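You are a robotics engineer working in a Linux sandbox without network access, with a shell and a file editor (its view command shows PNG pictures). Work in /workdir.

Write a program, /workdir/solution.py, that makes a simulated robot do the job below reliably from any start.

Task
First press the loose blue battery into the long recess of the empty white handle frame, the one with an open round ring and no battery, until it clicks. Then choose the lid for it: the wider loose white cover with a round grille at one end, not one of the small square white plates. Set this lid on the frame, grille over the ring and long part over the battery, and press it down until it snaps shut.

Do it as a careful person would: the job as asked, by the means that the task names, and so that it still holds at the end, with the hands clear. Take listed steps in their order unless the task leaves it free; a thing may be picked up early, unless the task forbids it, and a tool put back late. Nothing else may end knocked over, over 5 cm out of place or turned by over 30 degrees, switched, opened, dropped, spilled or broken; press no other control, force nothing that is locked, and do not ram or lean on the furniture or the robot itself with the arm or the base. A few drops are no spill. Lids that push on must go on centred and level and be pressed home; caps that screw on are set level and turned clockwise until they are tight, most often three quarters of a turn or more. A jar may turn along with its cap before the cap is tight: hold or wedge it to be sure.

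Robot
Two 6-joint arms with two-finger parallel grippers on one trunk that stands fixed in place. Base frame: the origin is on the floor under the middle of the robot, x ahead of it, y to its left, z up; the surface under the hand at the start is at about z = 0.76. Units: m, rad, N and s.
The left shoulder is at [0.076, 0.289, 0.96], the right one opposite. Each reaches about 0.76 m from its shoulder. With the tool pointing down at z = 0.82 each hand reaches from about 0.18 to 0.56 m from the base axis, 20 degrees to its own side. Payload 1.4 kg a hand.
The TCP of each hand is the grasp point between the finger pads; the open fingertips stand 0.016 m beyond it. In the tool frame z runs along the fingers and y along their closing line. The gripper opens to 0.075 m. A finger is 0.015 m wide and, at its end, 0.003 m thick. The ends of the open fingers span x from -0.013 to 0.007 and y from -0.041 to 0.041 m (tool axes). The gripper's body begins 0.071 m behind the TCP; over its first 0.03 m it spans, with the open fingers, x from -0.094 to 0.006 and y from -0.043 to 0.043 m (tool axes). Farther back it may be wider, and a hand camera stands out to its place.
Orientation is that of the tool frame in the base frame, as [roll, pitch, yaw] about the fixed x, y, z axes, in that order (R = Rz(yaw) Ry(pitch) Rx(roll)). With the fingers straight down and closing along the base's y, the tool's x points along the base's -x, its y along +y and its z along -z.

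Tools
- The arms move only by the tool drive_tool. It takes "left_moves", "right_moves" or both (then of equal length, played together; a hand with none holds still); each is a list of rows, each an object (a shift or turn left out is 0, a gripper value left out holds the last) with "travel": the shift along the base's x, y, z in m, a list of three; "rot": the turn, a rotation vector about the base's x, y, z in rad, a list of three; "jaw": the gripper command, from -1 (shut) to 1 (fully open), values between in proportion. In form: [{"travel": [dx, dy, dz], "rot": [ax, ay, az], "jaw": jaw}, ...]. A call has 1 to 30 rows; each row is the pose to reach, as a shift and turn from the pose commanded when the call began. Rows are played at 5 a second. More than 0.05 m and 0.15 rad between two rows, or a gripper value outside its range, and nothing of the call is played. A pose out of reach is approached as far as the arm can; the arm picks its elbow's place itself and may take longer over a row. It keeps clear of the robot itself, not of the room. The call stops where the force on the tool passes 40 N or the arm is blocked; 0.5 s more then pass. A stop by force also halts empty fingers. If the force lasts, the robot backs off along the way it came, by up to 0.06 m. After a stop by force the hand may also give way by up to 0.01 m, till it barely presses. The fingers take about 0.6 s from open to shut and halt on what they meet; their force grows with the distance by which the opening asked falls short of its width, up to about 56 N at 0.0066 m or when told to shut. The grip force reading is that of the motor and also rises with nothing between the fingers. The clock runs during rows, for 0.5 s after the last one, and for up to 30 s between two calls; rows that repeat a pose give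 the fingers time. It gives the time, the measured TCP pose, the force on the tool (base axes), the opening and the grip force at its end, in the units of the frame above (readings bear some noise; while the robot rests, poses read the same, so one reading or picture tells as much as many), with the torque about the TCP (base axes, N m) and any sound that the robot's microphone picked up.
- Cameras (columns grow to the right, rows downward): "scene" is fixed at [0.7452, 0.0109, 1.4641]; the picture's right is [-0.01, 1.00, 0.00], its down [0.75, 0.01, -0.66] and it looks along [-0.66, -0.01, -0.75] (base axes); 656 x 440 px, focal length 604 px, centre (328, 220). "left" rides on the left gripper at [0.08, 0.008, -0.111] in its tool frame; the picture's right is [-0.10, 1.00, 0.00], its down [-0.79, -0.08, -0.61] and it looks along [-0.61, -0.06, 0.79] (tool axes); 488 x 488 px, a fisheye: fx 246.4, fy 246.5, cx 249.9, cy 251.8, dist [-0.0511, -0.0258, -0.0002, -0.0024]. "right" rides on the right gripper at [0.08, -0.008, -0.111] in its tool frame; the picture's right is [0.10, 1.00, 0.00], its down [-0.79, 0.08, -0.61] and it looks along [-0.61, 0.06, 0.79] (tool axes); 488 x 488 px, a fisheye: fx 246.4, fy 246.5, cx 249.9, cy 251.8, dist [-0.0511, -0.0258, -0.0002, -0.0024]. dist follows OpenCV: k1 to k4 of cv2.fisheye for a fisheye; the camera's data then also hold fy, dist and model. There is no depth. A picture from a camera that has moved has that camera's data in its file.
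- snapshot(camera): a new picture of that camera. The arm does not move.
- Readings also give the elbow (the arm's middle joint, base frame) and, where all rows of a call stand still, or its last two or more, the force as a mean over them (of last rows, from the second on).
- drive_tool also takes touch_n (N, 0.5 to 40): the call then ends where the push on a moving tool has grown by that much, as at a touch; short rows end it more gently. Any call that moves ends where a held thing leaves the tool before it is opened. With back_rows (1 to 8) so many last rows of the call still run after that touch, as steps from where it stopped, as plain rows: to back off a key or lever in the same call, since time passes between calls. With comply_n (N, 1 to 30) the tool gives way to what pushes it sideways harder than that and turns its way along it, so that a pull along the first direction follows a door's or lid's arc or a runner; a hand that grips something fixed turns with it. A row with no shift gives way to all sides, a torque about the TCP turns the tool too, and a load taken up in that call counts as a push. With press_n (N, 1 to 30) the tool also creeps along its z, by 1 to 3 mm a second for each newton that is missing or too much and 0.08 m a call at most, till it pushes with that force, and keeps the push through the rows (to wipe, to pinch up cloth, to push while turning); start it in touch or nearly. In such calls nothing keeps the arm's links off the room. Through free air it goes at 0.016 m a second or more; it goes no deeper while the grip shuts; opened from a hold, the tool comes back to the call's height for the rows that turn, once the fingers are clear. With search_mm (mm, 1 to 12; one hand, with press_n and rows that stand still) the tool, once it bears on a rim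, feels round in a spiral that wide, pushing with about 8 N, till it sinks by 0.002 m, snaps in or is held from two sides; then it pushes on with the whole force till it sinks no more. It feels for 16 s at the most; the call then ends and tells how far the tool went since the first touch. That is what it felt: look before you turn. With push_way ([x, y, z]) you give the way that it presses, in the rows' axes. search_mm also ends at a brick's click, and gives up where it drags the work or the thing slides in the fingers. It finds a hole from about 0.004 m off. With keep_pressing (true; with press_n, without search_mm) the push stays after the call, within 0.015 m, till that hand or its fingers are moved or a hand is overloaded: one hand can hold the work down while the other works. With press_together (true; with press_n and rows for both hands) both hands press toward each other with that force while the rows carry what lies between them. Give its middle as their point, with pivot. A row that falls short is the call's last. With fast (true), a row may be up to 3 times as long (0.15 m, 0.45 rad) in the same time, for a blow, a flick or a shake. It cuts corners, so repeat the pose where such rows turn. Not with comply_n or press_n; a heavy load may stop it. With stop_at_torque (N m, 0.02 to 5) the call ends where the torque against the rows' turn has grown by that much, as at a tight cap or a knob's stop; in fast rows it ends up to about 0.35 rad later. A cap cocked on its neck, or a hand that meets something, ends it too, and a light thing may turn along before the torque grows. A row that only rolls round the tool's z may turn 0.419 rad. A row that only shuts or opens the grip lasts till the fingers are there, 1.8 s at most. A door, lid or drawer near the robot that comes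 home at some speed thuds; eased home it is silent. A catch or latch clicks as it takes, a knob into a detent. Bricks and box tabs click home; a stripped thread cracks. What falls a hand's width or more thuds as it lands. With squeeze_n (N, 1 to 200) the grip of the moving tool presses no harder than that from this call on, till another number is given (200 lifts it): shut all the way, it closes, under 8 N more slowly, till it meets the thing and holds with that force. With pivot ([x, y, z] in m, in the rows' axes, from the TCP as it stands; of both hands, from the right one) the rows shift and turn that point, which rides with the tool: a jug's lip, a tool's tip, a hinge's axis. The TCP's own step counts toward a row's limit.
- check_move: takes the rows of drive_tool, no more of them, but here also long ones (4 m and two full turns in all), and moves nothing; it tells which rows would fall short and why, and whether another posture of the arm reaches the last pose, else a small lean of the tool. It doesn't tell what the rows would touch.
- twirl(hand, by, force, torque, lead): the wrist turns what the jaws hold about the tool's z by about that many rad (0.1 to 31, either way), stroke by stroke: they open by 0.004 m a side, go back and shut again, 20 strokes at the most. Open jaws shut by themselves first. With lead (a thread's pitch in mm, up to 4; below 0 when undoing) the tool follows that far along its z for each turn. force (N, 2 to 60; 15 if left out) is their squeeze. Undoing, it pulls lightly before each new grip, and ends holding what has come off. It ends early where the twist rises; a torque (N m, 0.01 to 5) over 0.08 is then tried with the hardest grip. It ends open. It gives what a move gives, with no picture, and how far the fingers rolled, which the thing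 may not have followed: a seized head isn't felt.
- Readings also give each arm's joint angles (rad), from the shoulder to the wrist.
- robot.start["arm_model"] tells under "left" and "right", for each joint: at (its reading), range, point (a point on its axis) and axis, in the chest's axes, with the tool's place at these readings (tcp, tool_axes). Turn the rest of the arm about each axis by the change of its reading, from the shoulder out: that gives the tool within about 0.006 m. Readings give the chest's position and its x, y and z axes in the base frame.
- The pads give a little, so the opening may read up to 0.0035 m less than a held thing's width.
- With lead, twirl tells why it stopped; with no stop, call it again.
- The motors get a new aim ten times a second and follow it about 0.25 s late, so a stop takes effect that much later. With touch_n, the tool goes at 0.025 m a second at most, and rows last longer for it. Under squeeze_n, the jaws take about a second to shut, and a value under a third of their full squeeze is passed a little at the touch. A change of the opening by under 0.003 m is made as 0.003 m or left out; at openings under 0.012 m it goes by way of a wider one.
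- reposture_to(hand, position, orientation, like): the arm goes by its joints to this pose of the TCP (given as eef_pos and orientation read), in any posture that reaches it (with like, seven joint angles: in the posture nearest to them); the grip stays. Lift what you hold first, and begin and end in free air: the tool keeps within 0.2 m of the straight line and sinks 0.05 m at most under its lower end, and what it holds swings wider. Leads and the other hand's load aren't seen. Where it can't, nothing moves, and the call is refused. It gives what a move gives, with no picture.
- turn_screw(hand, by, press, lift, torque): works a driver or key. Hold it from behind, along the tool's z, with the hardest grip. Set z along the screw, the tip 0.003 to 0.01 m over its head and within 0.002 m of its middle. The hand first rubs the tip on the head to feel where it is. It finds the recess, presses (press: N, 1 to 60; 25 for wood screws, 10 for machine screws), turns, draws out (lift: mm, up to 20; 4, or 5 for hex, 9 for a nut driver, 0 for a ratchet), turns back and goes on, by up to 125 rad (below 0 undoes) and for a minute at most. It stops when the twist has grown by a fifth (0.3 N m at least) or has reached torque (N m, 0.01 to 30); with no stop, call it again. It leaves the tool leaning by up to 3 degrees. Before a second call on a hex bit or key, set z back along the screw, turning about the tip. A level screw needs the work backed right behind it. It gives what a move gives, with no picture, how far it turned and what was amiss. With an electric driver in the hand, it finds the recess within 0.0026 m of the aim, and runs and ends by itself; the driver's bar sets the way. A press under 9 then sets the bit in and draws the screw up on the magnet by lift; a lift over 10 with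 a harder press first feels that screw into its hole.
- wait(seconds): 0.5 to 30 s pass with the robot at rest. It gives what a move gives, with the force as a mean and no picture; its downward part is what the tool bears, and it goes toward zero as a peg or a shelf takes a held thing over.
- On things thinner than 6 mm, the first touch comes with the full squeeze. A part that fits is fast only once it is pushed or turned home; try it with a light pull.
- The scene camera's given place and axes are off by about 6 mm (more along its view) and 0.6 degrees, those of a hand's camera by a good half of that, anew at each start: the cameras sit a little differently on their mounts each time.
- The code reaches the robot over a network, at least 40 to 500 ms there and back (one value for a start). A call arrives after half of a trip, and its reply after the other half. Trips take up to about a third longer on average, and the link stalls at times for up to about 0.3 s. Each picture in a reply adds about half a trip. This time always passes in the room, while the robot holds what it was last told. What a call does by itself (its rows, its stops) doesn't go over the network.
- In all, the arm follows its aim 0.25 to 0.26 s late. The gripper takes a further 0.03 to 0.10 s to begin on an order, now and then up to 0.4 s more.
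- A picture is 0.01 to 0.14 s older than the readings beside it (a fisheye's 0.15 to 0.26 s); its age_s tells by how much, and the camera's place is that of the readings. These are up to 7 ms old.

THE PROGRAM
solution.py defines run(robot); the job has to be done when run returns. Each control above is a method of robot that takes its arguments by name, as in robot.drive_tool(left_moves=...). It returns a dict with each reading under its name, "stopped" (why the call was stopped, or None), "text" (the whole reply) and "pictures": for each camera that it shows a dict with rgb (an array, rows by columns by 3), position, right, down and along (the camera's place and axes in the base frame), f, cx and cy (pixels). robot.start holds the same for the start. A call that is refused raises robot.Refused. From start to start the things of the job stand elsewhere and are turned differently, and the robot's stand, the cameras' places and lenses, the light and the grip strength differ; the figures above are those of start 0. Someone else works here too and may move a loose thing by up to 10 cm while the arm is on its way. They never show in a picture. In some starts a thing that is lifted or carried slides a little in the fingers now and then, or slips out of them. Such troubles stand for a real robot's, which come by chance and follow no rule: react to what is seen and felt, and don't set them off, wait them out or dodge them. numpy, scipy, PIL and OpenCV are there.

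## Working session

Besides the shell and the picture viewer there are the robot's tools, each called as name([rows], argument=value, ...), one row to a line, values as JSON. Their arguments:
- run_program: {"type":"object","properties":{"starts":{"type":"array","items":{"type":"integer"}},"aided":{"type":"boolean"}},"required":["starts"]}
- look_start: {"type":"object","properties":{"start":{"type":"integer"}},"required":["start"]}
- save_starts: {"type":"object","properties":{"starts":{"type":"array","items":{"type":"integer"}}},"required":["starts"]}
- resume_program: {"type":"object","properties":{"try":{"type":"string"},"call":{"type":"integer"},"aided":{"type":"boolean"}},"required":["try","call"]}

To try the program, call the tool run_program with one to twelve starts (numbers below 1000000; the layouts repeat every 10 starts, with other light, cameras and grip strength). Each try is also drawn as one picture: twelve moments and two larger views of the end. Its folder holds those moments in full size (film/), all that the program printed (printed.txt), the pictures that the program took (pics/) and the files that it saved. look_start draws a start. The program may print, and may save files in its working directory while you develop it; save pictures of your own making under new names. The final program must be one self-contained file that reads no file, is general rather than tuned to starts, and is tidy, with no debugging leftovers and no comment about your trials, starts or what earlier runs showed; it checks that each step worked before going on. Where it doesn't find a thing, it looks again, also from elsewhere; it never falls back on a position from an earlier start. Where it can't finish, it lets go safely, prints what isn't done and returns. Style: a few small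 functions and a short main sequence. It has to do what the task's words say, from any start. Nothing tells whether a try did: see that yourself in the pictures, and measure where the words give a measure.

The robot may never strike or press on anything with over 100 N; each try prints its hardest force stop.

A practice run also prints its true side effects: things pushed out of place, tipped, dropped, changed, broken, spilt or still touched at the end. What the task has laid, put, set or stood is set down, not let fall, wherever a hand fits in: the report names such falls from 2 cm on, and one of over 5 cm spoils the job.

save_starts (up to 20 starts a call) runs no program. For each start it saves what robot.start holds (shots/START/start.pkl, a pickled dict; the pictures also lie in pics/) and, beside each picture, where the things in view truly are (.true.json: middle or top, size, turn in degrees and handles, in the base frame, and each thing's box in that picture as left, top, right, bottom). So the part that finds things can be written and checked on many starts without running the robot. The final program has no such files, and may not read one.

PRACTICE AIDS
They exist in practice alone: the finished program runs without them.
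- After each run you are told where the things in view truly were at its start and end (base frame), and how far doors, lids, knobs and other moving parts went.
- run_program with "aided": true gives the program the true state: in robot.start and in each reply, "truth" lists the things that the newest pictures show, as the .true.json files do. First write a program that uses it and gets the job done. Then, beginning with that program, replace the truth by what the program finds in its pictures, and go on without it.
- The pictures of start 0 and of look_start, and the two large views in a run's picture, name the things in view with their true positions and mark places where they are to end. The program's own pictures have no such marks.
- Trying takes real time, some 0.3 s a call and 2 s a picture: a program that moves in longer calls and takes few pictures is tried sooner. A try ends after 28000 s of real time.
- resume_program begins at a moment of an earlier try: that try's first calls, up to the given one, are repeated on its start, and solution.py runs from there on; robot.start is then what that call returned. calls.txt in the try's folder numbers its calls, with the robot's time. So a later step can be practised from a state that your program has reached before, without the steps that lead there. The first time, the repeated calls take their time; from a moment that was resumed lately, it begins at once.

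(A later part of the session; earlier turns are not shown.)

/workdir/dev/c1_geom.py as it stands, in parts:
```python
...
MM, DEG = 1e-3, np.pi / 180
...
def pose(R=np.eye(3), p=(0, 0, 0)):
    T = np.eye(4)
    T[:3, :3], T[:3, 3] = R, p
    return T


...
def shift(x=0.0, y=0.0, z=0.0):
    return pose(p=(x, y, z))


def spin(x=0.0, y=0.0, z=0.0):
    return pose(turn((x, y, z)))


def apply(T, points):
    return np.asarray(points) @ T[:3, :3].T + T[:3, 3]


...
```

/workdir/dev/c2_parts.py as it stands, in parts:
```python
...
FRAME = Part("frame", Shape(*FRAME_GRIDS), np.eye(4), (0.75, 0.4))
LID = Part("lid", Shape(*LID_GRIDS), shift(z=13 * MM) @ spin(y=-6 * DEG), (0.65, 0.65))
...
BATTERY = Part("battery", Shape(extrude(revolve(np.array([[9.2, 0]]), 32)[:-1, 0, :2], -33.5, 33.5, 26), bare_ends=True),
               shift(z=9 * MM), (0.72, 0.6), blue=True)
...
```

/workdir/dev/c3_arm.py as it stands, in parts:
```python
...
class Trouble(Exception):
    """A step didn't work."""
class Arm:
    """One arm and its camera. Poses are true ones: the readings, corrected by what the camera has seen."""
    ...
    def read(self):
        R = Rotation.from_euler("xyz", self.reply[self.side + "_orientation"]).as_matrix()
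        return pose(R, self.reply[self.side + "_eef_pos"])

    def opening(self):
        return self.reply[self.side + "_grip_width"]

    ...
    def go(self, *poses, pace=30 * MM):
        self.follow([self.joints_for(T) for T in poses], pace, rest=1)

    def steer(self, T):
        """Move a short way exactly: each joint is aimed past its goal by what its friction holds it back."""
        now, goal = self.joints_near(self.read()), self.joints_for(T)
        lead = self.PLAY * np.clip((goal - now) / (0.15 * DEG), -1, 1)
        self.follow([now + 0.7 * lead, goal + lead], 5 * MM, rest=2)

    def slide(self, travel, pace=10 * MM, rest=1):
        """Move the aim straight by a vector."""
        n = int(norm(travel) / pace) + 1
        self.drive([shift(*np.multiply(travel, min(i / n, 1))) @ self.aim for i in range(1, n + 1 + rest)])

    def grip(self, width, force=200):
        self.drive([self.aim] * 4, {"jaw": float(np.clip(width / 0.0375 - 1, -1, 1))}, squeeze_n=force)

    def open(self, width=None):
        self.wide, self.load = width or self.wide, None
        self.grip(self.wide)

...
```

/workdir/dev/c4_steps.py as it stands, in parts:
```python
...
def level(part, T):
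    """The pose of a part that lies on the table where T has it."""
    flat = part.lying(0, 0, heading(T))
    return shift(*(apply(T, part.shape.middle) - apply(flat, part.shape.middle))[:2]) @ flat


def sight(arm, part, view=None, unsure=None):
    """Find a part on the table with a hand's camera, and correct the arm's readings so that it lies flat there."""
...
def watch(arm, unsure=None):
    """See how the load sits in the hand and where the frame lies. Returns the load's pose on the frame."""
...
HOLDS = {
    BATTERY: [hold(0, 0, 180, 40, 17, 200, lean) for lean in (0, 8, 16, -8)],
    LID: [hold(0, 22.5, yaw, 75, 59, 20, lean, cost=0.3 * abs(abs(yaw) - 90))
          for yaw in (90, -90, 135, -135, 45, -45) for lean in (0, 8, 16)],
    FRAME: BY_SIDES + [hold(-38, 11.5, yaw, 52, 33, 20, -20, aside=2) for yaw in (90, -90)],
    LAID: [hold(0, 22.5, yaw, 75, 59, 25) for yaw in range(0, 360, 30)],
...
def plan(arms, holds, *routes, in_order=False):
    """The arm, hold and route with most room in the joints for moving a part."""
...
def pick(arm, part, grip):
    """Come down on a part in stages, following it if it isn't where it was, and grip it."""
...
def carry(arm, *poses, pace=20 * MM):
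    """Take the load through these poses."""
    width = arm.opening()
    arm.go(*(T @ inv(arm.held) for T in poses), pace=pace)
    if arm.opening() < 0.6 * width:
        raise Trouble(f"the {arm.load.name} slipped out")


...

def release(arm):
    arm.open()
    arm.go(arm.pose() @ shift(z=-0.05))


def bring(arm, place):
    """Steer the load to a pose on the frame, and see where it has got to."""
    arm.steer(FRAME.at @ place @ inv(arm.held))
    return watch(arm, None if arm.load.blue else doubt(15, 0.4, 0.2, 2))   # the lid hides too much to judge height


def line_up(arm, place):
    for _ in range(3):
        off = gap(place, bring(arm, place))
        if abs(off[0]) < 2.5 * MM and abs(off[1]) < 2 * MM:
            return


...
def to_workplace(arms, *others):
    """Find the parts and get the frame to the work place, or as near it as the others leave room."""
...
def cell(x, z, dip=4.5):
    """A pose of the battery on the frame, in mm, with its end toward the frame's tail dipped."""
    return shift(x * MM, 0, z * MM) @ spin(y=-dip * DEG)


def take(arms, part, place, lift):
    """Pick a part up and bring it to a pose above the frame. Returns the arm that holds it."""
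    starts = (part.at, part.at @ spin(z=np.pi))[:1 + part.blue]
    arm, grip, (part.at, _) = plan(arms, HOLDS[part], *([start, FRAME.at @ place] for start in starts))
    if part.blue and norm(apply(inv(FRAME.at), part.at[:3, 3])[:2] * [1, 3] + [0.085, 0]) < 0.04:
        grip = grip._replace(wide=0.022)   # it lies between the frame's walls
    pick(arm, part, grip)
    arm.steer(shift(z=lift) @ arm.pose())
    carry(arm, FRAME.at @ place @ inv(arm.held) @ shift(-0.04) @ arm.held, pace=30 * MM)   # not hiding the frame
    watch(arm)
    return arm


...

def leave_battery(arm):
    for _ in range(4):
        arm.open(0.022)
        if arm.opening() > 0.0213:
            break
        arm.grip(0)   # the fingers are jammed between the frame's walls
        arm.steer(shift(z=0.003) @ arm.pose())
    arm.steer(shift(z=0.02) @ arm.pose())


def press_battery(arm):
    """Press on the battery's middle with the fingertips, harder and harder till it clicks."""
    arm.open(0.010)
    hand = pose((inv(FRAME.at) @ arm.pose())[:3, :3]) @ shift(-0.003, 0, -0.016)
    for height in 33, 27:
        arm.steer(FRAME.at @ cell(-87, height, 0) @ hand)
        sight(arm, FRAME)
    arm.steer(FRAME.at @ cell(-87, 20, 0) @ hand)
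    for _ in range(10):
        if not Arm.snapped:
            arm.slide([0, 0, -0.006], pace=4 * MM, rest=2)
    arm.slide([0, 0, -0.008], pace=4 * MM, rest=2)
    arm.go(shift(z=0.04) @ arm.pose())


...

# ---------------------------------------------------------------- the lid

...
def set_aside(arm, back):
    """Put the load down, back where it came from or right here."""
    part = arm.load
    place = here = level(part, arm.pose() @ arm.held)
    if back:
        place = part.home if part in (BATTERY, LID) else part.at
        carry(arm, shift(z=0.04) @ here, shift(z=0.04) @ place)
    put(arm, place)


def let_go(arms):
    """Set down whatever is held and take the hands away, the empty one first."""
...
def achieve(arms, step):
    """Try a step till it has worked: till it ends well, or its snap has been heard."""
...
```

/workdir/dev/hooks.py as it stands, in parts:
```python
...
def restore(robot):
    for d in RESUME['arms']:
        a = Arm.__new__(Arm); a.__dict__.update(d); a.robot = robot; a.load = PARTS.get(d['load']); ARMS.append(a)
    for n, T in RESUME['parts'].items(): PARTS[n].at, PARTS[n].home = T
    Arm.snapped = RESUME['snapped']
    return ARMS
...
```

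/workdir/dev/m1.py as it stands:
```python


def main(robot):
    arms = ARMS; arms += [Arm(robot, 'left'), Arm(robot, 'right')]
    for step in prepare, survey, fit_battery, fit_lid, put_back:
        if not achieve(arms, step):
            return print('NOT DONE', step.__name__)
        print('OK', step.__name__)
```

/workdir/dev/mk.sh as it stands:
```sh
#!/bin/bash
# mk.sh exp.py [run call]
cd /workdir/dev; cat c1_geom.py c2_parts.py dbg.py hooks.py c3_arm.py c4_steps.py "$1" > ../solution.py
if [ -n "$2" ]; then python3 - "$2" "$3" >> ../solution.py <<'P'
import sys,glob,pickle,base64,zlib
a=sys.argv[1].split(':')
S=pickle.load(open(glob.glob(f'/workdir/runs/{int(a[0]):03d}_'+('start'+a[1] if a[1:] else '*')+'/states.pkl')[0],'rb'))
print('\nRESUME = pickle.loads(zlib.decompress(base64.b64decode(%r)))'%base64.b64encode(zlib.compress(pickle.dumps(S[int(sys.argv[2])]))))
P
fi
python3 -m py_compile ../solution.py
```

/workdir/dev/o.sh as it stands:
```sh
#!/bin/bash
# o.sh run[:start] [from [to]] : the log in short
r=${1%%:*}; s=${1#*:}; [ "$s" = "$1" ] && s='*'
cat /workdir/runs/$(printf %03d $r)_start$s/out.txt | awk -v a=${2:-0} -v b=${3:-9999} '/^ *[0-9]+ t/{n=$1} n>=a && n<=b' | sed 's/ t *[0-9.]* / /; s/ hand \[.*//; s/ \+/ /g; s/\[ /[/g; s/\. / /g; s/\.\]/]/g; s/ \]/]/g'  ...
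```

```bash
cd /workdir; python3 - <<'E'
p='dev/c4_steps.py'; s=open(p).read()
a=s.index("def take(arms, part, place, lift):"); b=s.index("# ---------------------------------------------------------------- the lid")
s=s[:a]+'''def in_recess(T):
    x, y, z = (inv(FRAME.at) @ T)[:3, 3] / MM
    return np.hypot(x + 85, 3 * y) < 40 and z < 25


def head_height(at):
    return apply(at, (0.033, 0, 0))[2]


def lay_battery(arm):
    """Set the battery's head on the wall before the recess, draw it back till the head sinks in, and let go."""
    bring(arm, cell(-82, 33))
    line_up(arm, cell(-82, 28))
    on_wall = head_height(bring(arm, cell(-82, 21)))
    for pull in 9, 12, 15:
        arm.steer(FRAME.at @ cell(-90.5, 20) @ inv(arm.held))
        arm.slide((arm.read() - arm.aim)[:3, 3] + FRAME.at[:3, :3] @ [-pull * MM, 0, -4 * MM], pace=4 * MM, rest=2)
        if head_height(watch(arm)) < on_wall - 1.5 * MM:
            break
    for _ in range(4):
        arm.open(0.022)
        if arm.opening() > 0.0213:
            break
        arm.grip(0)   # the fingers are jammed between the frame's walls
        arm.steer(shift(z=0.003) @ arm.pose())
    arm.steer(shift(z=0.02) @ arm.pose())


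def descend(arm, x, heights, hand):
    """Lower the empty hand over the recess by stages. hand is the place of its TCP, in its axes, from the point led."""
    for height in heights:
        arm.steer(FRAME.at @ cell(x, height, 0) @ hand)
        sight(arm, FRAME)


def press_battery(arm):
    """Press on the battery's middle with the fingertips, harder and harder till it clicks."""
    arm.open(0.010)
    hand = pose((inv(FRAME.at) @ arm.pose())[:3, :3]) @ shift(-0.003, 0, -0.016)
    for height in 33, 27:
        arm.steer(FRAME.at @ cell(-87, height, 0) @ hand)
        sight(arm, FRAME)
    arm.steer(FRAME.at @ cell(-87, 20, 0) @ hand)
    for _ in range(10):
        if not Arm.snapped:
            arm.slide([0, 0, -0.006], pace=4 * MM, rest=2)
    arm.slide([0, 0, -0.008], pace=4 * MM, rest=2)
    arm.go(shift(z=0.04) @ arm.pose())


def free_battery(arm):
    """Grip a battery that has wedged in the recess with its head up, and lever its tail out."""
    arm.open(0.022)
    hand = pose((inv(FRAME.at) @ arm.pose())[:3, :3]) @ shift(0, 0, -0.0125)
    for height in 36, 18:
        arm.steer(FRAME.at @ cell(-86.5, height, 0) @ hand)
        sight(arm, FRAME)
    arm.grip(0)
    arm.load, arm.held = BATTERY, inv(arm.pose()) @ FRAME.at @ cell(-86.5, 18, 11)
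    for place in cell(-86.5, 24, 2), cell(-86.5, 29, -5), cell(-86.5, 36, -5):
        arm.steer(FRAME.at @ place @ inv(arm.held))
    watch(arm)


def fit_battery(arms):
    to_workplace(arms, BATTERY, LID)
    if in_recess(BATTERY.at):
        arm, grip, (place,) = plan(arms, HOLDS[BATTERY], [FRAME.at @ cell(-87, 19)])
        arm.go(shift(z=0.05) @ place @ grip.pose)
        sight(arm, FRAME)
    else:
        arm = take(arms, BATTERY, cell(-82, 42), 0.03)
        lay_battery(arm)
    press_battery(arm)
    if not Arm.snapped:
        free_battery(arm)
        raise Trouble("the battery didn't click")


'''+s[b:]
a=s.index("def descend("); b=s.index("def press_battery(")
s=s[:a]+s[b:]
s=s.replace('''def release(arm):''','''def take(arms, part, place, lift):
    """Pick a part up and bring it to a pose above the frame. Returns the arm that holds it."""
    starts = (part.at, part.at @ spin(z=np.pi))[:1 + part.blue]
    arm, grip, (part.at, _) = plan(arms, HOLDS[part], *([start, FRAME.at @ place] for start in starts))
    pick(arm, part, grip)
    arm.steer(shift(z=lift) @ arm.pose())
    carry(arm, FRAME.at @ place @ inv(arm.held) @ shift(-0.04) @ arm.held, pace=30 * MM)   # not hiding the frame
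    watch(arm)
    return arm


def release(arm):''')
s=s.replace('''    if back:
        place = part.home if''','''    if part is BATTERY and in_recess(arm.pose() @ arm.held):
        place = FRAME.at @ cell(-86.5, 22)   # the frame would come along with it
    elif back:
        place = part.home if''')
open(p,'w').write(s)
E
cat > dev/e3.py <<'E'


def main(robot):
    arms = restore(robot)
    let_go(arms)
    print('RESULT', achieve(arms, fit_battery), Arm.snapped)
E
bash dev/mk.sh e3.py 72:65 55
```

```text
(no output)
```

resume_program(try="072_start65", call=55, aided=true)

```text
start 65: the program ran to its end; ended at 334 s after 128 calls; force stops 0; side effects: none; picture: runs/083_start65/film.png
truly, at the start (base frame, m): handle frame middle [0.332, 0.045, 0.771], turned -13.0 degrees; rear shell middle [0.387, -0.15, 0.779], turned 90.0 degrees; battery cell middle [0.335, 0.22, 0.769], turned 90.0 degrees; fan button middle [0.352, 0.055, 0.768], slid to -0.0 (shut 0.0, open 0.001); fan rotor middle [0.588, -0.372, 0.793], turned to 0.0 degrees (shut 0.0, open 360.0); motor housing middle [0.588, -0.372, 0.773], turned -135.0 degrees; screw tray middle [0.619, 0.078, 0.773], turned 94.0 degrees; screw tray middle [0.638, 0.165, 0.773], turned 96.0 degrees; vane wheel middle [0.438, 0.52, 0.783], turned to 0.0 degrees (shut 0.0, open 360.0)
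truly, at the end (base frame, m): handle frame middle [0.374, -0.015, 0.771], turned 99.0 degrees; battery cell middle [0.408, -0.01, 0.771], turned 100.0 degrees; rear shell middle [0.387, -0.15, 0.779], turned 90.0 degrees; screw tray middle [0.619, 0.078, 0.773], turned 94.0 degrees; screw tray middle [0.638, 0.165, 0.773], turned 96.0 degrees; motor plug middle [0.535, -0.329, 0.763], turned -130.0 degrees; motor lead middle [0.556, -0.342, 0.775]; motor housing middle [0.745, -0.073, 0.773], turned 142.0 degrees; fan rotor middle [0.588, -0.372, 0.793], turned to 0.0 degrees (shut 0.0, open 360.0); motor housing middle [0.588, -0.372, 0.773], turned -135.0 degrees; driver bit middle [0.623, 0.365, 0.778], turned to 0.0 degrees (shut 0.0, open 360.0)
truly, parts that move: fan button slides from 0 (shut) to 1 (open) mm: -0 at the start, -0 to -0 on the way, -0 at the end; fan rotor turns from 0 (shut) to 360 (open) degrees: 0 at the start, 0 to 0 on the way, 0 at the end; vane wheel turns from 0 (shut) to 360 (open) degrees: 0 at the start, 0 to 0 on the way, 0 at the end; driver bit turns from 0 (shut) to 360 (open) degrees: 0 at the start, 0 to 0 on the way, 0 at the end; fan rotor turns from 0 (shut) to 360 (open) degrees: 0 at the start, 0 to 0 on the way, 0 at the end; fan rotor turns from 0 (shut) to 360 (open) degrees: 0 at the start, 0 to 0 on the way, 0 at the end
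Trouble: the battery didn't click.
Trouble: the battery didn't click.
RESULT True True
```

```bash
cd /workdir; B=1 W=120 bash dev/o.sh 83 | grep -v "see\|find" | awk '!/w9\.[0-9]|w10\./ || /snap/'; bash dev/mk.sh e3.py 82:78 52; B=1 bash dev/o.sh 82:78 | grep -m1 -B5 RESULT
```

```text
 plan right cost -10 [0.0 -0.0 12.5 mm | 0.0 0.0 180.0 deg]
 61 r p[386 -20 846] off[2 -1 4] F[-6 -5 -0] w74.9 F[296 -13] -179 b[-86.5 -0.4 19] y-2 t12 z3
 81 r p[382 -27 826] off[-2 -3 -9] F[0 0 -2] w22.1 F[296 -13] -179 b[-86.5 -0.4 18] y-3 t13 z1
 82 r p[382 -27 808] off[2 1 6] F[-0 0 2] w22.1 F[296 -13] -179 b[-86.5 -0.4 18] y-3 t13 z1
 84 r p[381 -27 790] off[3 1 6] F[1 -1 1] w22.1 F[296 -13] -179 b[-86.5 -0.4 18] y-3 t13 z2
 86 r p[381 -26 790] off[3 1 6] F[0 -1 1] w16.8 F[296 -16] -177 b[-86.5 0.8 18] y-2 t13 z2
 87 r p[380 -26 797] off[0 -1 -3] F[6 4 -1] w16.8 F[296 -17] -177 b[-85.5 0.8 23] y-1 t5 z12
 88 r p[377 -26 800] off[-1 -1 -6] F[4 3 -1] w16.5 F[295 -18] -177 b[-86.6 -0.2 19] y-1 t11 z4
 89 r p[376 -29 804] off[-4 -4 -11] F[-1 0 -3] w16.5 F[293 -20] -177 b[-86.6 -0.2 23] y-1 t12 z8
 rel [-88.4 2.5 24.1 mm | 0.5 1.9 -4.8 deg]
Trouble: the battery didn't click.
 91 r p[374 -26 809] off[-1 0 1] F[-7 -6 -0] w16.5 F[290 -22] -172 b[-86.7 0.9 37] y-1 t17 z18
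 92 r p[374 -27 794] off[1 2 7] F[1 1 3] w16.5 F[289 -24] -172 b[-86.9 -0.1 22] y-1 t18 z3
 93 r p[373 -28 791] off[0 1 5] F[-3 -2 1] w21.5 F[288 -24] -172 b[-86.9 -0.1 18] y-1 t12 z2
 94 r p[370 -31 834] off[-2 -2 -7] F[-0 -0 -2] w21.5 F[288 -24] -172 b[-85.9 -0.2 18] y-1 t12 z2
 95 r p[370 -31 834] off[-2 -2 -7] F[0 0 -1] w21.5 F[288 -24] -172 b[-85.9 -0.2 18] y-1 t12 z2
 96 r p[368 -33 876] off[-2 -2 -7] F[-0 -0 -2] w21.5 F[288 -24] -172 b[-85.9 -0.2 18] y-1 t12 z2
 97 r p[271 -361 949] off[1 -1 -1] F[1 -0 0] w21.5 F[288 -24] -172 b[-85.9 -0.2 18] y-1 t12 z2
 plan left cost -12 [0.0 -0.0 12.5 mm | 0.0 0.0 180.0 deg]
120 l p[376 -21 830] off[-2 2 -10] F[1 -0 -2] w22.1 F[288 -24] -172 b[-85.9 -0.2 18] y-1 t12 z2
121 l p[374 -21 808] off[2 -0 6] F[-1 1 1] w22.1 F[288 -24] -172 b[-85.9 -0.2 18] y-1 t12 z2
123 l p[374 -23 791] off[3 -1 7] F[0 -0 0] w22.1 F[288 -24] -172 b[-85.9 -0.2 18] y-1 t12 z2
125 l p[374 -23 790] off[3 -1 6] F[2 -1 2] w17.2 F[288 -27] -170 b[-86 -0 17] y0 t12 z2
126 l p[371 -22 794] off[-1 3 -6] F[4 -4 -1] w16.8 F[288 -27] -170 b[-85.2 -1.2 22] y0 t4 z11
127 l p[369 -23 798] off[-2 2 -6] F[4 -3 -2] w16.8 F[288 -27] -170 b[-84.1 -0.4 28] y0 t4 z16
128 l p[370 -22 806] off[-2 3 -8] F[2 -1 -2] w16.8 F[288 -27] -170 b[-85.2 -1.2 35] y0 t5 z24
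 rel [-86.9 0.1 33.8 mm | -0.1 5.0 0.2 deg]
Trouble: the battery didn't click.
130 l p[330 209 822] off[-1 0 -2] F[4 -1 -1] w16.8 F[288 -27] -170 
131 l p[331 208 799] off[1 0 3] F[-0 -1 2] w16.8 F[288 -27] -170 
132 l p[329 209 781] off[2 -0 4] F[-0 0 4] w16.8 F[288 -27] -170 
133 l p[328 209 780] off[1 -0 3] F[-1 -1 1] w21.8 F[288 -27] -170 
134 l p[321 211 826] off[-3 1 -4] F[-0 -0 -2] w21.8 F[288 -27] -170 
135 l p[321 211 826] off[-3 1 -4] F[-1 0 -2] w21.8 F[288 -27] -170 
136 l p[315 212 873] off[-2 1 -3] F[3 -1 -3] w21.8 F[288 -27] -170 
137 l p[269 361 947] off[-1 1 -3] F[4 -0 -1] w21.8 F[288 -27] -170 
 plan left cost -14 [0.0 -0.0 12.5 mm | 0.0 0.0 180.0 deg]
140 l p[268 364 945] off[-2 0 -3] F[-0 -0 -1] w39.9 F[288 -27] -170 
141 l p[322 218 848] off[-3 1 2] F[-1 2 1] w39.9 F[288 -27] -170 
143 l p[331 208 808] off[2 -0 3] F[0 1 2] w39.9 F[288 -27] -170 
145 l p[333 210 784] off[2 -2 7] F[0 0 5] w39.9 F[288 -27] -170 
147 l p[333 210 783] off[3 -2 7] F[0 -1 4] w16.8 F[288 -27] -170 
148 l p[332 210 812] off[-4 1 -5] F[0 -0 -3] w16.8 F[288 -27] -170 
149 l p[411 -13 815] off[3 2 3] F[-3 2 -0] w16.8 F[288 -27] -170 
 rel [-122.8 -2.3 35.5 mm | 0.3 -4.8 2.3 deg]
151 l p[369 -20 803] off[-1 2 -6] F[5 -3 -2] w16.8 F[288 -27] -170 b[-79.3 -2.2 34] y0 t4 z23
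 rel [-80.5 -1.6 31.9 mm | -1.1 -3.3 0.1 deg]
153 l p[372 -22 800] off[1 -1 5] F[-2 1 1] w16.8 F[288 -27] -170 b[-80.8 1.1 31] y0 t5 z20
 rel [-81.9 2.2 29.3 mm | -0.6 -4.1 -0.2 deg]
155 l p[371 -19 797] off[-1 1 -7] F[4 -4 -2] w16.8 F[288 -27] -170 b[-80.3 -2 27] y0 t5 z15
 rel [-81.8 -1.7 25.7 mm | -0.4 -4.6 0.5 deg]
157 l p[369 -20 791] off[1 0 5] F[-4 4 2] w16.8 F[288 -27] -170 b[-79.5 -3.2 22] y0 t6 z9
 rel [-80.3 -2.2 19.2 mm | -0.4 -6.3 -0.6 deg]
159 l p[379 -19 791] off[-3 0 2] F[-4 1 0] w16.8 F[288 -27] -170 b[-88.2 -0.6 22] y0 t4 z10
160 l p[387 -19 790] off[-1 -1 3] F[-6 4 0] w16.8 F[296 -27] -169 b[-88 1 21] y0 t4 z10
 rel [-88.2 1.2 20.4 mm | -0.3 -3.3 1.0 deg]
162 l p[387 -18 790] off[-1 -1 3] F[-4 3 0] w16.8 F[298 -26] -169 b[-87.2 -0.2 19] y-1 t5 z7
163 l p[398 -17 790] off[-2 -1 4] F[-6 3 -0] w16.8 F[308 -24] -170 b[-87.2 -0.8 19] y0 t6 z7
 rel [-88.2 0.1 18.8 mm | -0.5 -5.1 0.1 deg]
165 l p[400 -17 791] off[-3 -2 -5] F[5 -5 -1] w16.8 F[309 -24] -170 b[-87.2 -0.8 19] y-1 t5 z7
166 l p[413 -18 790] off[-1 -3 4] F[-7 4 -1] w16.8 F[322 -21] -171 b[-87.7 1.7 20] y1 t5 z8
 rel [-88.4 1.8 18.8 mm | 0.4 -4.9 0.8 deg]
168 l p[414 -17 790] off[-1 -2 4] F[0 -1 1] w21.8 F[323 -22] -171 b[-85.9 0.4 19] y2 t3 z9
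169 l p[413 -16 807] off[-3 2 -10] F[-0 -1 -2] w21.8 F[323 -22] -171 b[-85.9 0.4 19] y2 t3 z9
180 l p[415 -19 795] off[1 -1 28] F[2 -1 9] w9.9 ['heard: snap'] F[323 -23] -171 b[-85.9 0.4 11] y1 t9 z1
RESULT True True
 rel [-81.4 -0.1 20.7 mm | -0.2 -5.1 0.0 deg]
 51 l p[374 6 790] off[-2 -2 3] F[-4 3 1] w16.9 F[300 6] 179 b[-87.5 -0.6 20] y0 t5 z8
 52 l p[381 4 789] off[-2 -2 3] F[-5 3 0] w16.9 F[307 4] 179 b[-87.5 -0.6 19] y0 t5 z7
 see frame b0.97 f0.90 #15 fix [-0.1 0.0 0.3 mm | 0.3 0.8 -0.0 deg] moved [8.5 -0.9] -0.2
 rel [-87.3 -0.6 19.1 mm | 0.1 -4.2 0.6 deg]
 RESULT True
```

```bash
cd /workdir; sed -i 's/for pull in 9, 12, 15:/for pull in 8, 10, 12:/; s/< on_wall - 1.5 \* MM/< on_wall - 1.2 * MM/' dev/c4_steps.py; bash dev/mk.sh e3.py 82:78 52
```

```text
(no output)
```

resume_program(try="082_start78", call=52, aided=true)

```text
start 78: the program ran to its end; ended at 261 s after 100 calls; force stops 0; side effects: frame was dropped, not set down; picture: runs/084_start78/film.png
truly, at the start (base frame, m): handle frame middle [0.363, 0.073, 0.771], turned 64.0 degrees; battery cell middle [0.385, 0.22, 0.769], turned 90.0 degrees; rear shell middle [0.437, -0.15, 0.779], turned 90.0 degrees
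truly, at the end (base frame, m): handle frame middle [0.363, 0.002, 0.771], turned 89.0 degrees; battery cell middle [0.398, 0.001, 0.771], turned -92.0 degrees; rear shell middle [0.437, -0.15, 0.779], turned 90.0 degrees; screw tray middle [0.669, 0.079, 0.773], turned 94.0 degrees; screw tray middle [0.688, 0.165, 0.773], turned 96.0 degrees; fan rotor middle [0.638, -0.372, 0.793], turned to 0.0 degrees (shut 0.0, open 360.0); motor housing middle [0.638, -0.372, 0.773], turned -135.0 degrees
truly, parts that move: vane wheel turns from 0 (shut) to 360 (open) degrees: 0 at the start, 0 to 0 on the way, 0 at the end; fan rotor turns from 0 (shut) to 360 (open) degrees: 0 at the start, 0 to 0 on the way, 0 at the end; fan rotor turns from 0 (shut) to 360 (open) degrees: 0 at the start, 0 to 0 on the way, 0 at the end; fan rotor turns from 0 (shut) to 360 (open) degrees: 0 at the start, 0 to 0 on the way, 0 at the end; driver bit turns from 0 (shut) to 360 (open) degrees: 0 at the start, 0 to 0 on the way, 0 at the end; driver lever turns from 0 (shut) to 7 (open) degrees: -0 at the start, -0 to -0 on the way, -0 at the end; fan button slides from 0 (shut) to 1 (open) mm: -0 at the start, -0 to -0 on the way, -0 at the end
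RESULT True True
```

```bash
cd /workdir; B=1 W=120 bash dev/o.sh 84 | grep -v "see\|find" ; bash dev/mk.sh m1.py; cat dev/sum.sh
```

```text
 53 l p[372 6 796] off[1 1 -9] F[5 -3 -2] w16.9 F[300 9] 179 b[-87.5 -0.6 25] y0 t6 z13
 54 l p[372 6 789] off[-0 3 -4] F[4 -3 -2] w16.9 F[298 6] 180 b[-87.5 -1 19] y-1 t5 z7
 55 l p[372 6 789] off[-0 3 -5] F[-1 1 1] w24.1 F[298 7] 180 b[-87.5 -0 19] y-1 t5 z7
 56 l p[368 8 829] off[-1 3 -10] F[1 -1 -2] w24.1 F[296 9] 180 b[-86.5 -0 58] y-1 t6 z46
 57 l p[368 8 829] off[-1 3 -10] F[0 0 -3] w24.1 F[296 9] 180 b[-86.5 -0 58] y0 t6 z46
 58 l p[367 11 870] off[0 4 -9] F[-3 2 -3] w24.1 F[294 11] 180 
 59 l p[270 361 945] off[0 1 -5] F[-0 -1 -3] w24.1 F[194 368] 180 
 61 l p[317 83 889] off[-3 3 -1] F[-4 3 -1] w24.1 F[242 83] 180 
 63 l p[267 361 949] off[-3 1 -1] F[-2 -2 -3] w24.1 F[190 365] 180 
 64 r p[315 -83 892] off[-5 -3 2] F[-2 -3 -0] w75.0 F[190 365] 180 
 66 r p[269 -360 948] off[-1 0 -2] F[-0 -0 -1] w75.0 F[190 365] 180 
 67 l p[300 251 891] off[-0 1 1] F[-0 1 2] w24.1 F[226 252] 180 
 69 l p[268 361 949] off[-2 1 -1] F[-2 -1 -2] w24.1 F[190 364] 180 
 70 r p[299 -251 894] off[-1 -1 5] F[0 -2 2] w75.0 F[190 364] 180 
 72 r p[266 -360 950] off[-4 -0 0] F[-3 2 -2] w75.0 F[192 364] 180 
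 73 l p[423 59 893] off[3 -1 3] F[-8 5 -2] w39.9 ['heard: thud, thud'] F[208 477] 149 
 75 l p[273 363 950] off[3 3 -0] F[1 -1 0] w39.9 F[208 477] 149 
 76 r p[418 -59 892] off[-2 1 2] F[-6 -3 -1] w75.0 F[208 477] 149 
 78 r p[274 -360 947] off[4 -0 -3] F[3 -0 0] w75.0 F[208 477] 149 
 79 l p[416 240 890] off[-4 0 -0] F[0 0 1] w39.9 F[208 477] 149 
 81 l p[273 360 953] off[3 -0 3] F[4 0 1] w39.9 F[208 477] 149 
 82 r p[417 -239 892] off[-3 1 2] F[-4 -1 -1] w75.0 F[208 477] 149 
 84 r p[272 -364 949] off[2 -4 -1] F[4 -0 1] w75.0 F[208 477] 149 
 85 l p[302 380 895] off[2 -0 5] F[2 0 2] w39.9 F[208 477] 149 
 87 l p[270 360 949] off[-0 -0 -1] F[-2 0 -2] w39.9 F[208 477] 149 
 88 l p[317 85 889] off[-3 5 -1] F[-3 3 -1] w39.9 F[208 477] 149 
 90 l p[268 360 950] off[-2 0 0] F[-2 0 -2] w39.9 F[208 477] 149 
 91 r p[316 -83 892] off[-4 -3 2] F[-4 -2 -1] w75.0 F[208 477] 149 
 93 r p[270 -362 950] off[-0 -2 -0] F[-2 1 -1] w75.0 F[208 477] 149 
 94 l p[303 252 892] off[3 2 2] F[-0 0 0] w39.9 F[208 477] 149 
 96 l p[270 361 948] off[0 1 -2] F[-2 -2 -1] w39.9 F[208 477] 149 
 plan left cost -12 [-72.4 -0.0 19.7 mm | 18.8 -0.0 179.0 deg]
 98 l p[270 361 948] off[0 1 -2] F[-3 -1 -1] w59.9 F[208 477] 149 
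 99 l p[260 434 849] off[1 0 4] F[1 -2 1] w59.9 F[208 477] 149 
101 l p[260 431 806] off[2 1 2] F[-1 0 1] w59.9 F[208 477] 149 
103 l p[259 431 779] off[2 1 3] F[-1 -3 5] w59.9 F[208 477] 149 
105 l p[262 433 778] off[4 3 2] F[2 -0 2] w33.3 F[209 478] 149 
106 l p[353 32 797] off[1 0 2] F[-5 6 1] w33.3 F[301 70] 149 
107 l p[363 2 793] off[-0 -4 -1] F[3 -3 -1] w33.3 F[299 1] 179 
108 l p[361 4 791] off[-2 -2 1] F[1 -1 -0] w33.3 F[297 3] 179 
109 l p[362 4 781] off[0 -5 12] F[-2 2 4] w33.3 F[299 3] 179 
110 l p[362 4 782] off[0 -5 13] F[1 -0 -0] w60.2 F[298 3] 179 
111 l p[352 6 824] off[-0 3 -7] F[-3 5 -2] w60.2 F[298 3] 179 
112 l p[268 358 947] off[-2 -2 -3] F[0 -0 -1] w60.2 F[298 3] 179 
 plan left cost -10 [1.7 -0.0 12.4 mm | 12.6 -0.0 179.6 deg]
116 l p[268 358 947] off[-2 -2 -3] F[1 -0 -1] w40.3 F[298 3] 179 
117 l p[229 299 846] off[-1 1 -0] F[3 0 1] w40.3 F[298 3] 179 
119 l p[228 292 809] off[1 1 2] F[-0 2 2] w40.3 F[298 3] 179 
121 l p[227 292 781] off[1 -1 3] F[-0 -0 4] w40.3 F[298 3] 179 
123 l p[229 294 779] off[3 0 3] F[1 -1 1] w16.9 F[298 3] 179 
124 l p[228 294 810] off[-3 0 -2] F[1 -0 -2] w16.9 F[298 3] 179 
125 l p[410 -2 817] off[1 -2 3] F[-6 6 -0] w16.9 F[298 3] 179 
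 rel [-123.9 3.3 43.0 mm | 0.4 -5.0 -0.4 deg]
127 l p[367 2 799] off[-2 2 -8] F[5 -3 -0] w16.9 F[298 3] 179 b[-79.5 -0.5 29] y5 t136 z14
 rel [-79.8 0.2 29.0 mm | -1.2 -3.7 0.3 deg]
129 l p[369 2 799] off[-1 -0 4] F[-3 2 0] w16.9 F[298 3] 179 b[-80.5 0.5 28] y4 t135 z13
 rel [-81.4 1.7 27.7 mm | -0.4 -4.3 -0.2 deg]
131 l p[368 4 792] off[0 -2 6] F[1 -1 3] w16.9 F[298 3] 179 b[-79.5 -1.5 22] y5 t135 z6
 rel [-79.8 -0.4 20.2 mm | 0.1 -6.3 -0.1 deg]
133 l p[376 3 790] off[-5 -2 4] F[-3 2 1] w16.9 F[298 3] 179 b[-87.5 -0.6 21] y4 t135 z6
134 l p[381 1 790] off[-3 -3 3] F[-4 3 1] w16.9 F[303 3] 179 b[-87.5 2.4 21] y4 t135 z6
 rel [-88.2 2.5 20.9 mm | 0.0 -3.0 0.6 deg]
136 l p[382 3 790] off[-1 -1 3] F[-4 4 1] w16.9 F[305 4] 179 b[-86.5 0.4 19] y5 t134 z3
137 l p[388 2 790] off[-4 -1 4] F[-4 3 1] w16.9 F[311 3] 179 b[-87.5 0.4 19] y5 t134 z3
 rel [-87.4 -0.4 19.1 mm | -0.5 -4.3 0.0 deg]
139 l p[388 1 790] off[-4 -2 4] F[-0 0 0] w21.9 F[311 3] 179 b[-87.5 0.4 19] y4 t135 z3
140 l p[387 2 806] off[-3 2 -10] F[0 0 -2] w21.9 F[311 3] 179 b[-87.5 0.4 19] y4 t135 z3
141 l p[388 1 807] off[-2 1 -9] F[2 -2 -1] w9.7 F[311 3] 179 b[-87.5 0.4 19] y4 t134 z3
142 l p[389 2 808] off[-1 -1 3] F[-5 3 1] w9.7 F[311 3] 179 b[-87.5 0.4 19] y4 t134 z3
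144 l p[391 1 806] off[-1 -1 0] F[4 -3 0] w9.7 F[311 3] 179 b[-87.5 0.4 19] y4 t132 z3
146 l p[390 1 802] off[2 -2 13] F[-0 0 4] w9.7 F[312 3] 179 b[-85.5 0.4 17] y0 t129 z3
147 l p[390 1 799] off[2 -2 15] F[2 -1 5] w9.9 F[312 3] 179 b[-85.5 0.4 14] y-3 t128 z0
148 l p[390 1 798] off[2 -2 21] F[0 1 6] w9.9 F[312 3] 179 b[-86.5 0.4 13] y-3 t128 z0
149 l p[390 0 796] off[2 -3 24] F[2 -2 8] w9.9 ['heard: snap'] F[312 3] 179 b[-86.5 0.4 11] y-2 t128 z-2
150 l p[390 1 795] off[2 -2 32] F[1 1 11] w9.9 F[312 3] 179 b[-86.5 0.4 11] y-2 t128 z-2
151 l p[389 3 828] off[-1 2 -7] F[6 -5 -2] w9.7 F[312 3] 179 b[-86.5 0.4 11] y-1 t127 z-1
RESULT True True
#!/bin/bash
# sum.sh run : the lid laying and the pinch in short
f() { sed 's/ t *[0-9.]* [lr] p\[[^]]*\]//; s/ b\[[^r]*/ /; s/ \+/ /g; s/\[ /[/g; s/\. / /g; s/\.\]/]/g; s/ \]/]/g' | cut -c1-100; }
for d in /workdir/runs/$(printf %03d $1)_start${2:-*}; do echo == $d | sed 's/.workdir.runs.//'
awk '/ w5[4-9]\.[0-9] .* r\[/ {a[n++]=$0; next} /rel|see frame/ {next} n>6 && / w7[0-9]/ {for(i=n-5;i<n;i++) print a[i]; print} {n=0}' $d/out.txt | f
grep -A2 "side " $d/out.txt | f; grep Trouble $d/out.txt | cut -c1-100
done
```

```bash
cd /workdir; python3 - <<'E'
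p='dev/c4_steps.py'; s=open(p).read()
s=s.replace('''    """Set the battery's head on the wall before the recess, draw it back till the head sinks in, and let go."""''','''    """Set the battery's head on the wall before the recess, and draw it back till the head sinks in."""''')
s=s.replace('''            break
    for _ in range(4):
        arm.open(0.022)''','''            return


def leave_battery(arm):
    """Open just enough to let go of the battery in the recess, and rise."""
    for _ in range(4):
        arm.open(0.022)''')
s=s.replace('''        lay_battery(arm)
    press_battery(arm)''','''        lay_battery(arm)
        leave_battery(arm)
    press_battery(arm)''')
s=s.replace('''    part = arm.load
    place = here = level(part, arm.pose() @ arm.held)
    if part is BATTERY and in_recess(arm.pose() @ arm.held):
        place = FRAME.at @ cell(-86.5, 22)   # the frame would come along with it
    elif back:
''','''    part = arm.load
    if part is BATTERY and in_recess(arm.pose() @ arm.held):
        return leave_battery(arm)   # the frame would come along with it
    place = here = level(part, arm.pose() @ arm.held)
    if back:
''')
open(p,'w').write(s)
E
bash dev/mk.sh e3.py 82:78 52
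```

```text
(no output)
```

resume_program(try="082_start78", call=52, aided=true)

```text
start 78: the program ran to its end; ended at 117 s after 21 calls; force stops 0; side effects: none; picture: runs/085_start78/film.png
truly, at the start (base frame, m): handle frame middle [0.363, 0.073, 0.771], turned 64.0 degrees; battery cell middle [0.385, 0.22, 0.769], turned 90.0 degrees; rear shell middle [0.437, -0.15, 0.779], turned 90.0 degrees
truly, at the end (base frame, m): handle frame middle [0.359, 0.004, 0.771], turned 89.0 degrees; battery cell middle [0.394, 0.003, 0.771], turned 88.0 degrees; rear shell middle [0.437, -0.15, 0.779], turned 90.0 degrees; screw tray middle [0.688, 0.165, 0.773], turned 96.0 degrees; air speed tester middle [0.546, 0.558, 0.778], turned 90.0 degrees; motor lead middle [0.606, -0.342, 0.775]; driver bit middle [0.673, 0.365, 0.778], turned to 0.0 degrees (shut 0.0, open 360.0); fan rotor middle [0.638, -0.372, 0.793], turned to 0.0 degrees (shut 0.0, open 360.0)
truly, parts that move: fan rotor turns from 0 (shut) to 360 (open) degrees: 0 at the start, 0 to 0 on the way, 0 at the end; driver bit turns from 0 (shut) to 360 (open) degrees: 0 at the start, 0 to 0 on the way, 0 at the end
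RESULT True True
```

```bash
cd /workdir; B=1 W=120 bash dev/o.sh 85 | grep -v "see\|find" ; bash dev/mk.sh m1.py
```

```text
 53 l p[381 3 789] off[-3 -2 3] F[1 -2 1] w21.9 F[307 5] 179 b[-87.5 0.4 19] y0 t5 z7
 54 l p[381 4 807] off[-2 2 -9] F[1 -0 -2] w21.9 F[307 5] 179 b[-87.5 -0.6 19] y0 t5 z7
 55 l p[381 4 807] off[-2 2 -9] F[-0 -1 -1] w21.9 F[307 5] 179 b[-87.5 -0.6 19] y0 t5 z7
 56 l p[378 5 848] off[-1 2 -8] F[1 -1 -1] w21.9 F[307 5] 179 b[-87.5 -0.6 19] y0 t5 z7
 57 l p[269 361 946] off[-1 2 -4] F[2 1 -1] w21.9 F[307 5] 179 b[-87.5 -0.6 19] y0 t5 z7
 plan right cost -12 [1.7 -0.0 12.4 mm | 12.6 -0.0 179.6 deg]
 60 r p[383 3 846] off[1 2 5] F[-5 -5 0] w75.0 F[307 5] 179 b[-87.5 -0.6 19] y0 t5 z7
 62 r p[380 3 846] off[1 2 5] F[-4 -4 -0] w9.1 F[307 5] 179 b[-87.5 -0.6 19] y0 t5 z7
 63 r p[382 2 808] off[1 3 5] F[-1 0 2] w9.1 F[307 5] 179 b[-87.5 -0.6 19] y0 t5 z7
 65 r p[382 2 804] off[-0 -0 5] F[-4 -4 2] w9.1 F[308 5] 179 b[-86.5 0.4 17] y0 t3 z7
 67 r p[381 4 803] off[-2 -1 11] F[-5 -4 3] w9.1 F[308 5] 179 b[-86.5 -0.6 17] y-1 t7 z6
 68 r p[382 5 801] off[-1 0 15] F[-4 -4 5] w9.1 F[308 5] 179 b[-86.5 0.4 16] y-1 t18 z4
 69 r p[381 5 797] off[-2 0 18] F[-1 -2 6] w9.3 F[308 5] 179 b[-86.5 0.4 13] y-2 t18 z0
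 70 r p[381 5 796] off[-2 0 22] F[-1 -1 7] w9.3 ['heard: snap'] F[308 5] 179 b[-86.5 0.4 12] y-1 t18 z0
 71 r p[382 6 795] off[-1 1 29] F[-2 -2 10] w9.3 F[308 5] 179 b[-86.5 0.4 11] y-1 t18 z0
 72 r p[378 2 829] off[-4 -3 -6] F[1 -0 -2] w9.1 F[308 5] 179 b[-86.5 0.4 11] y-1 t18 z0
RESULT True True
```

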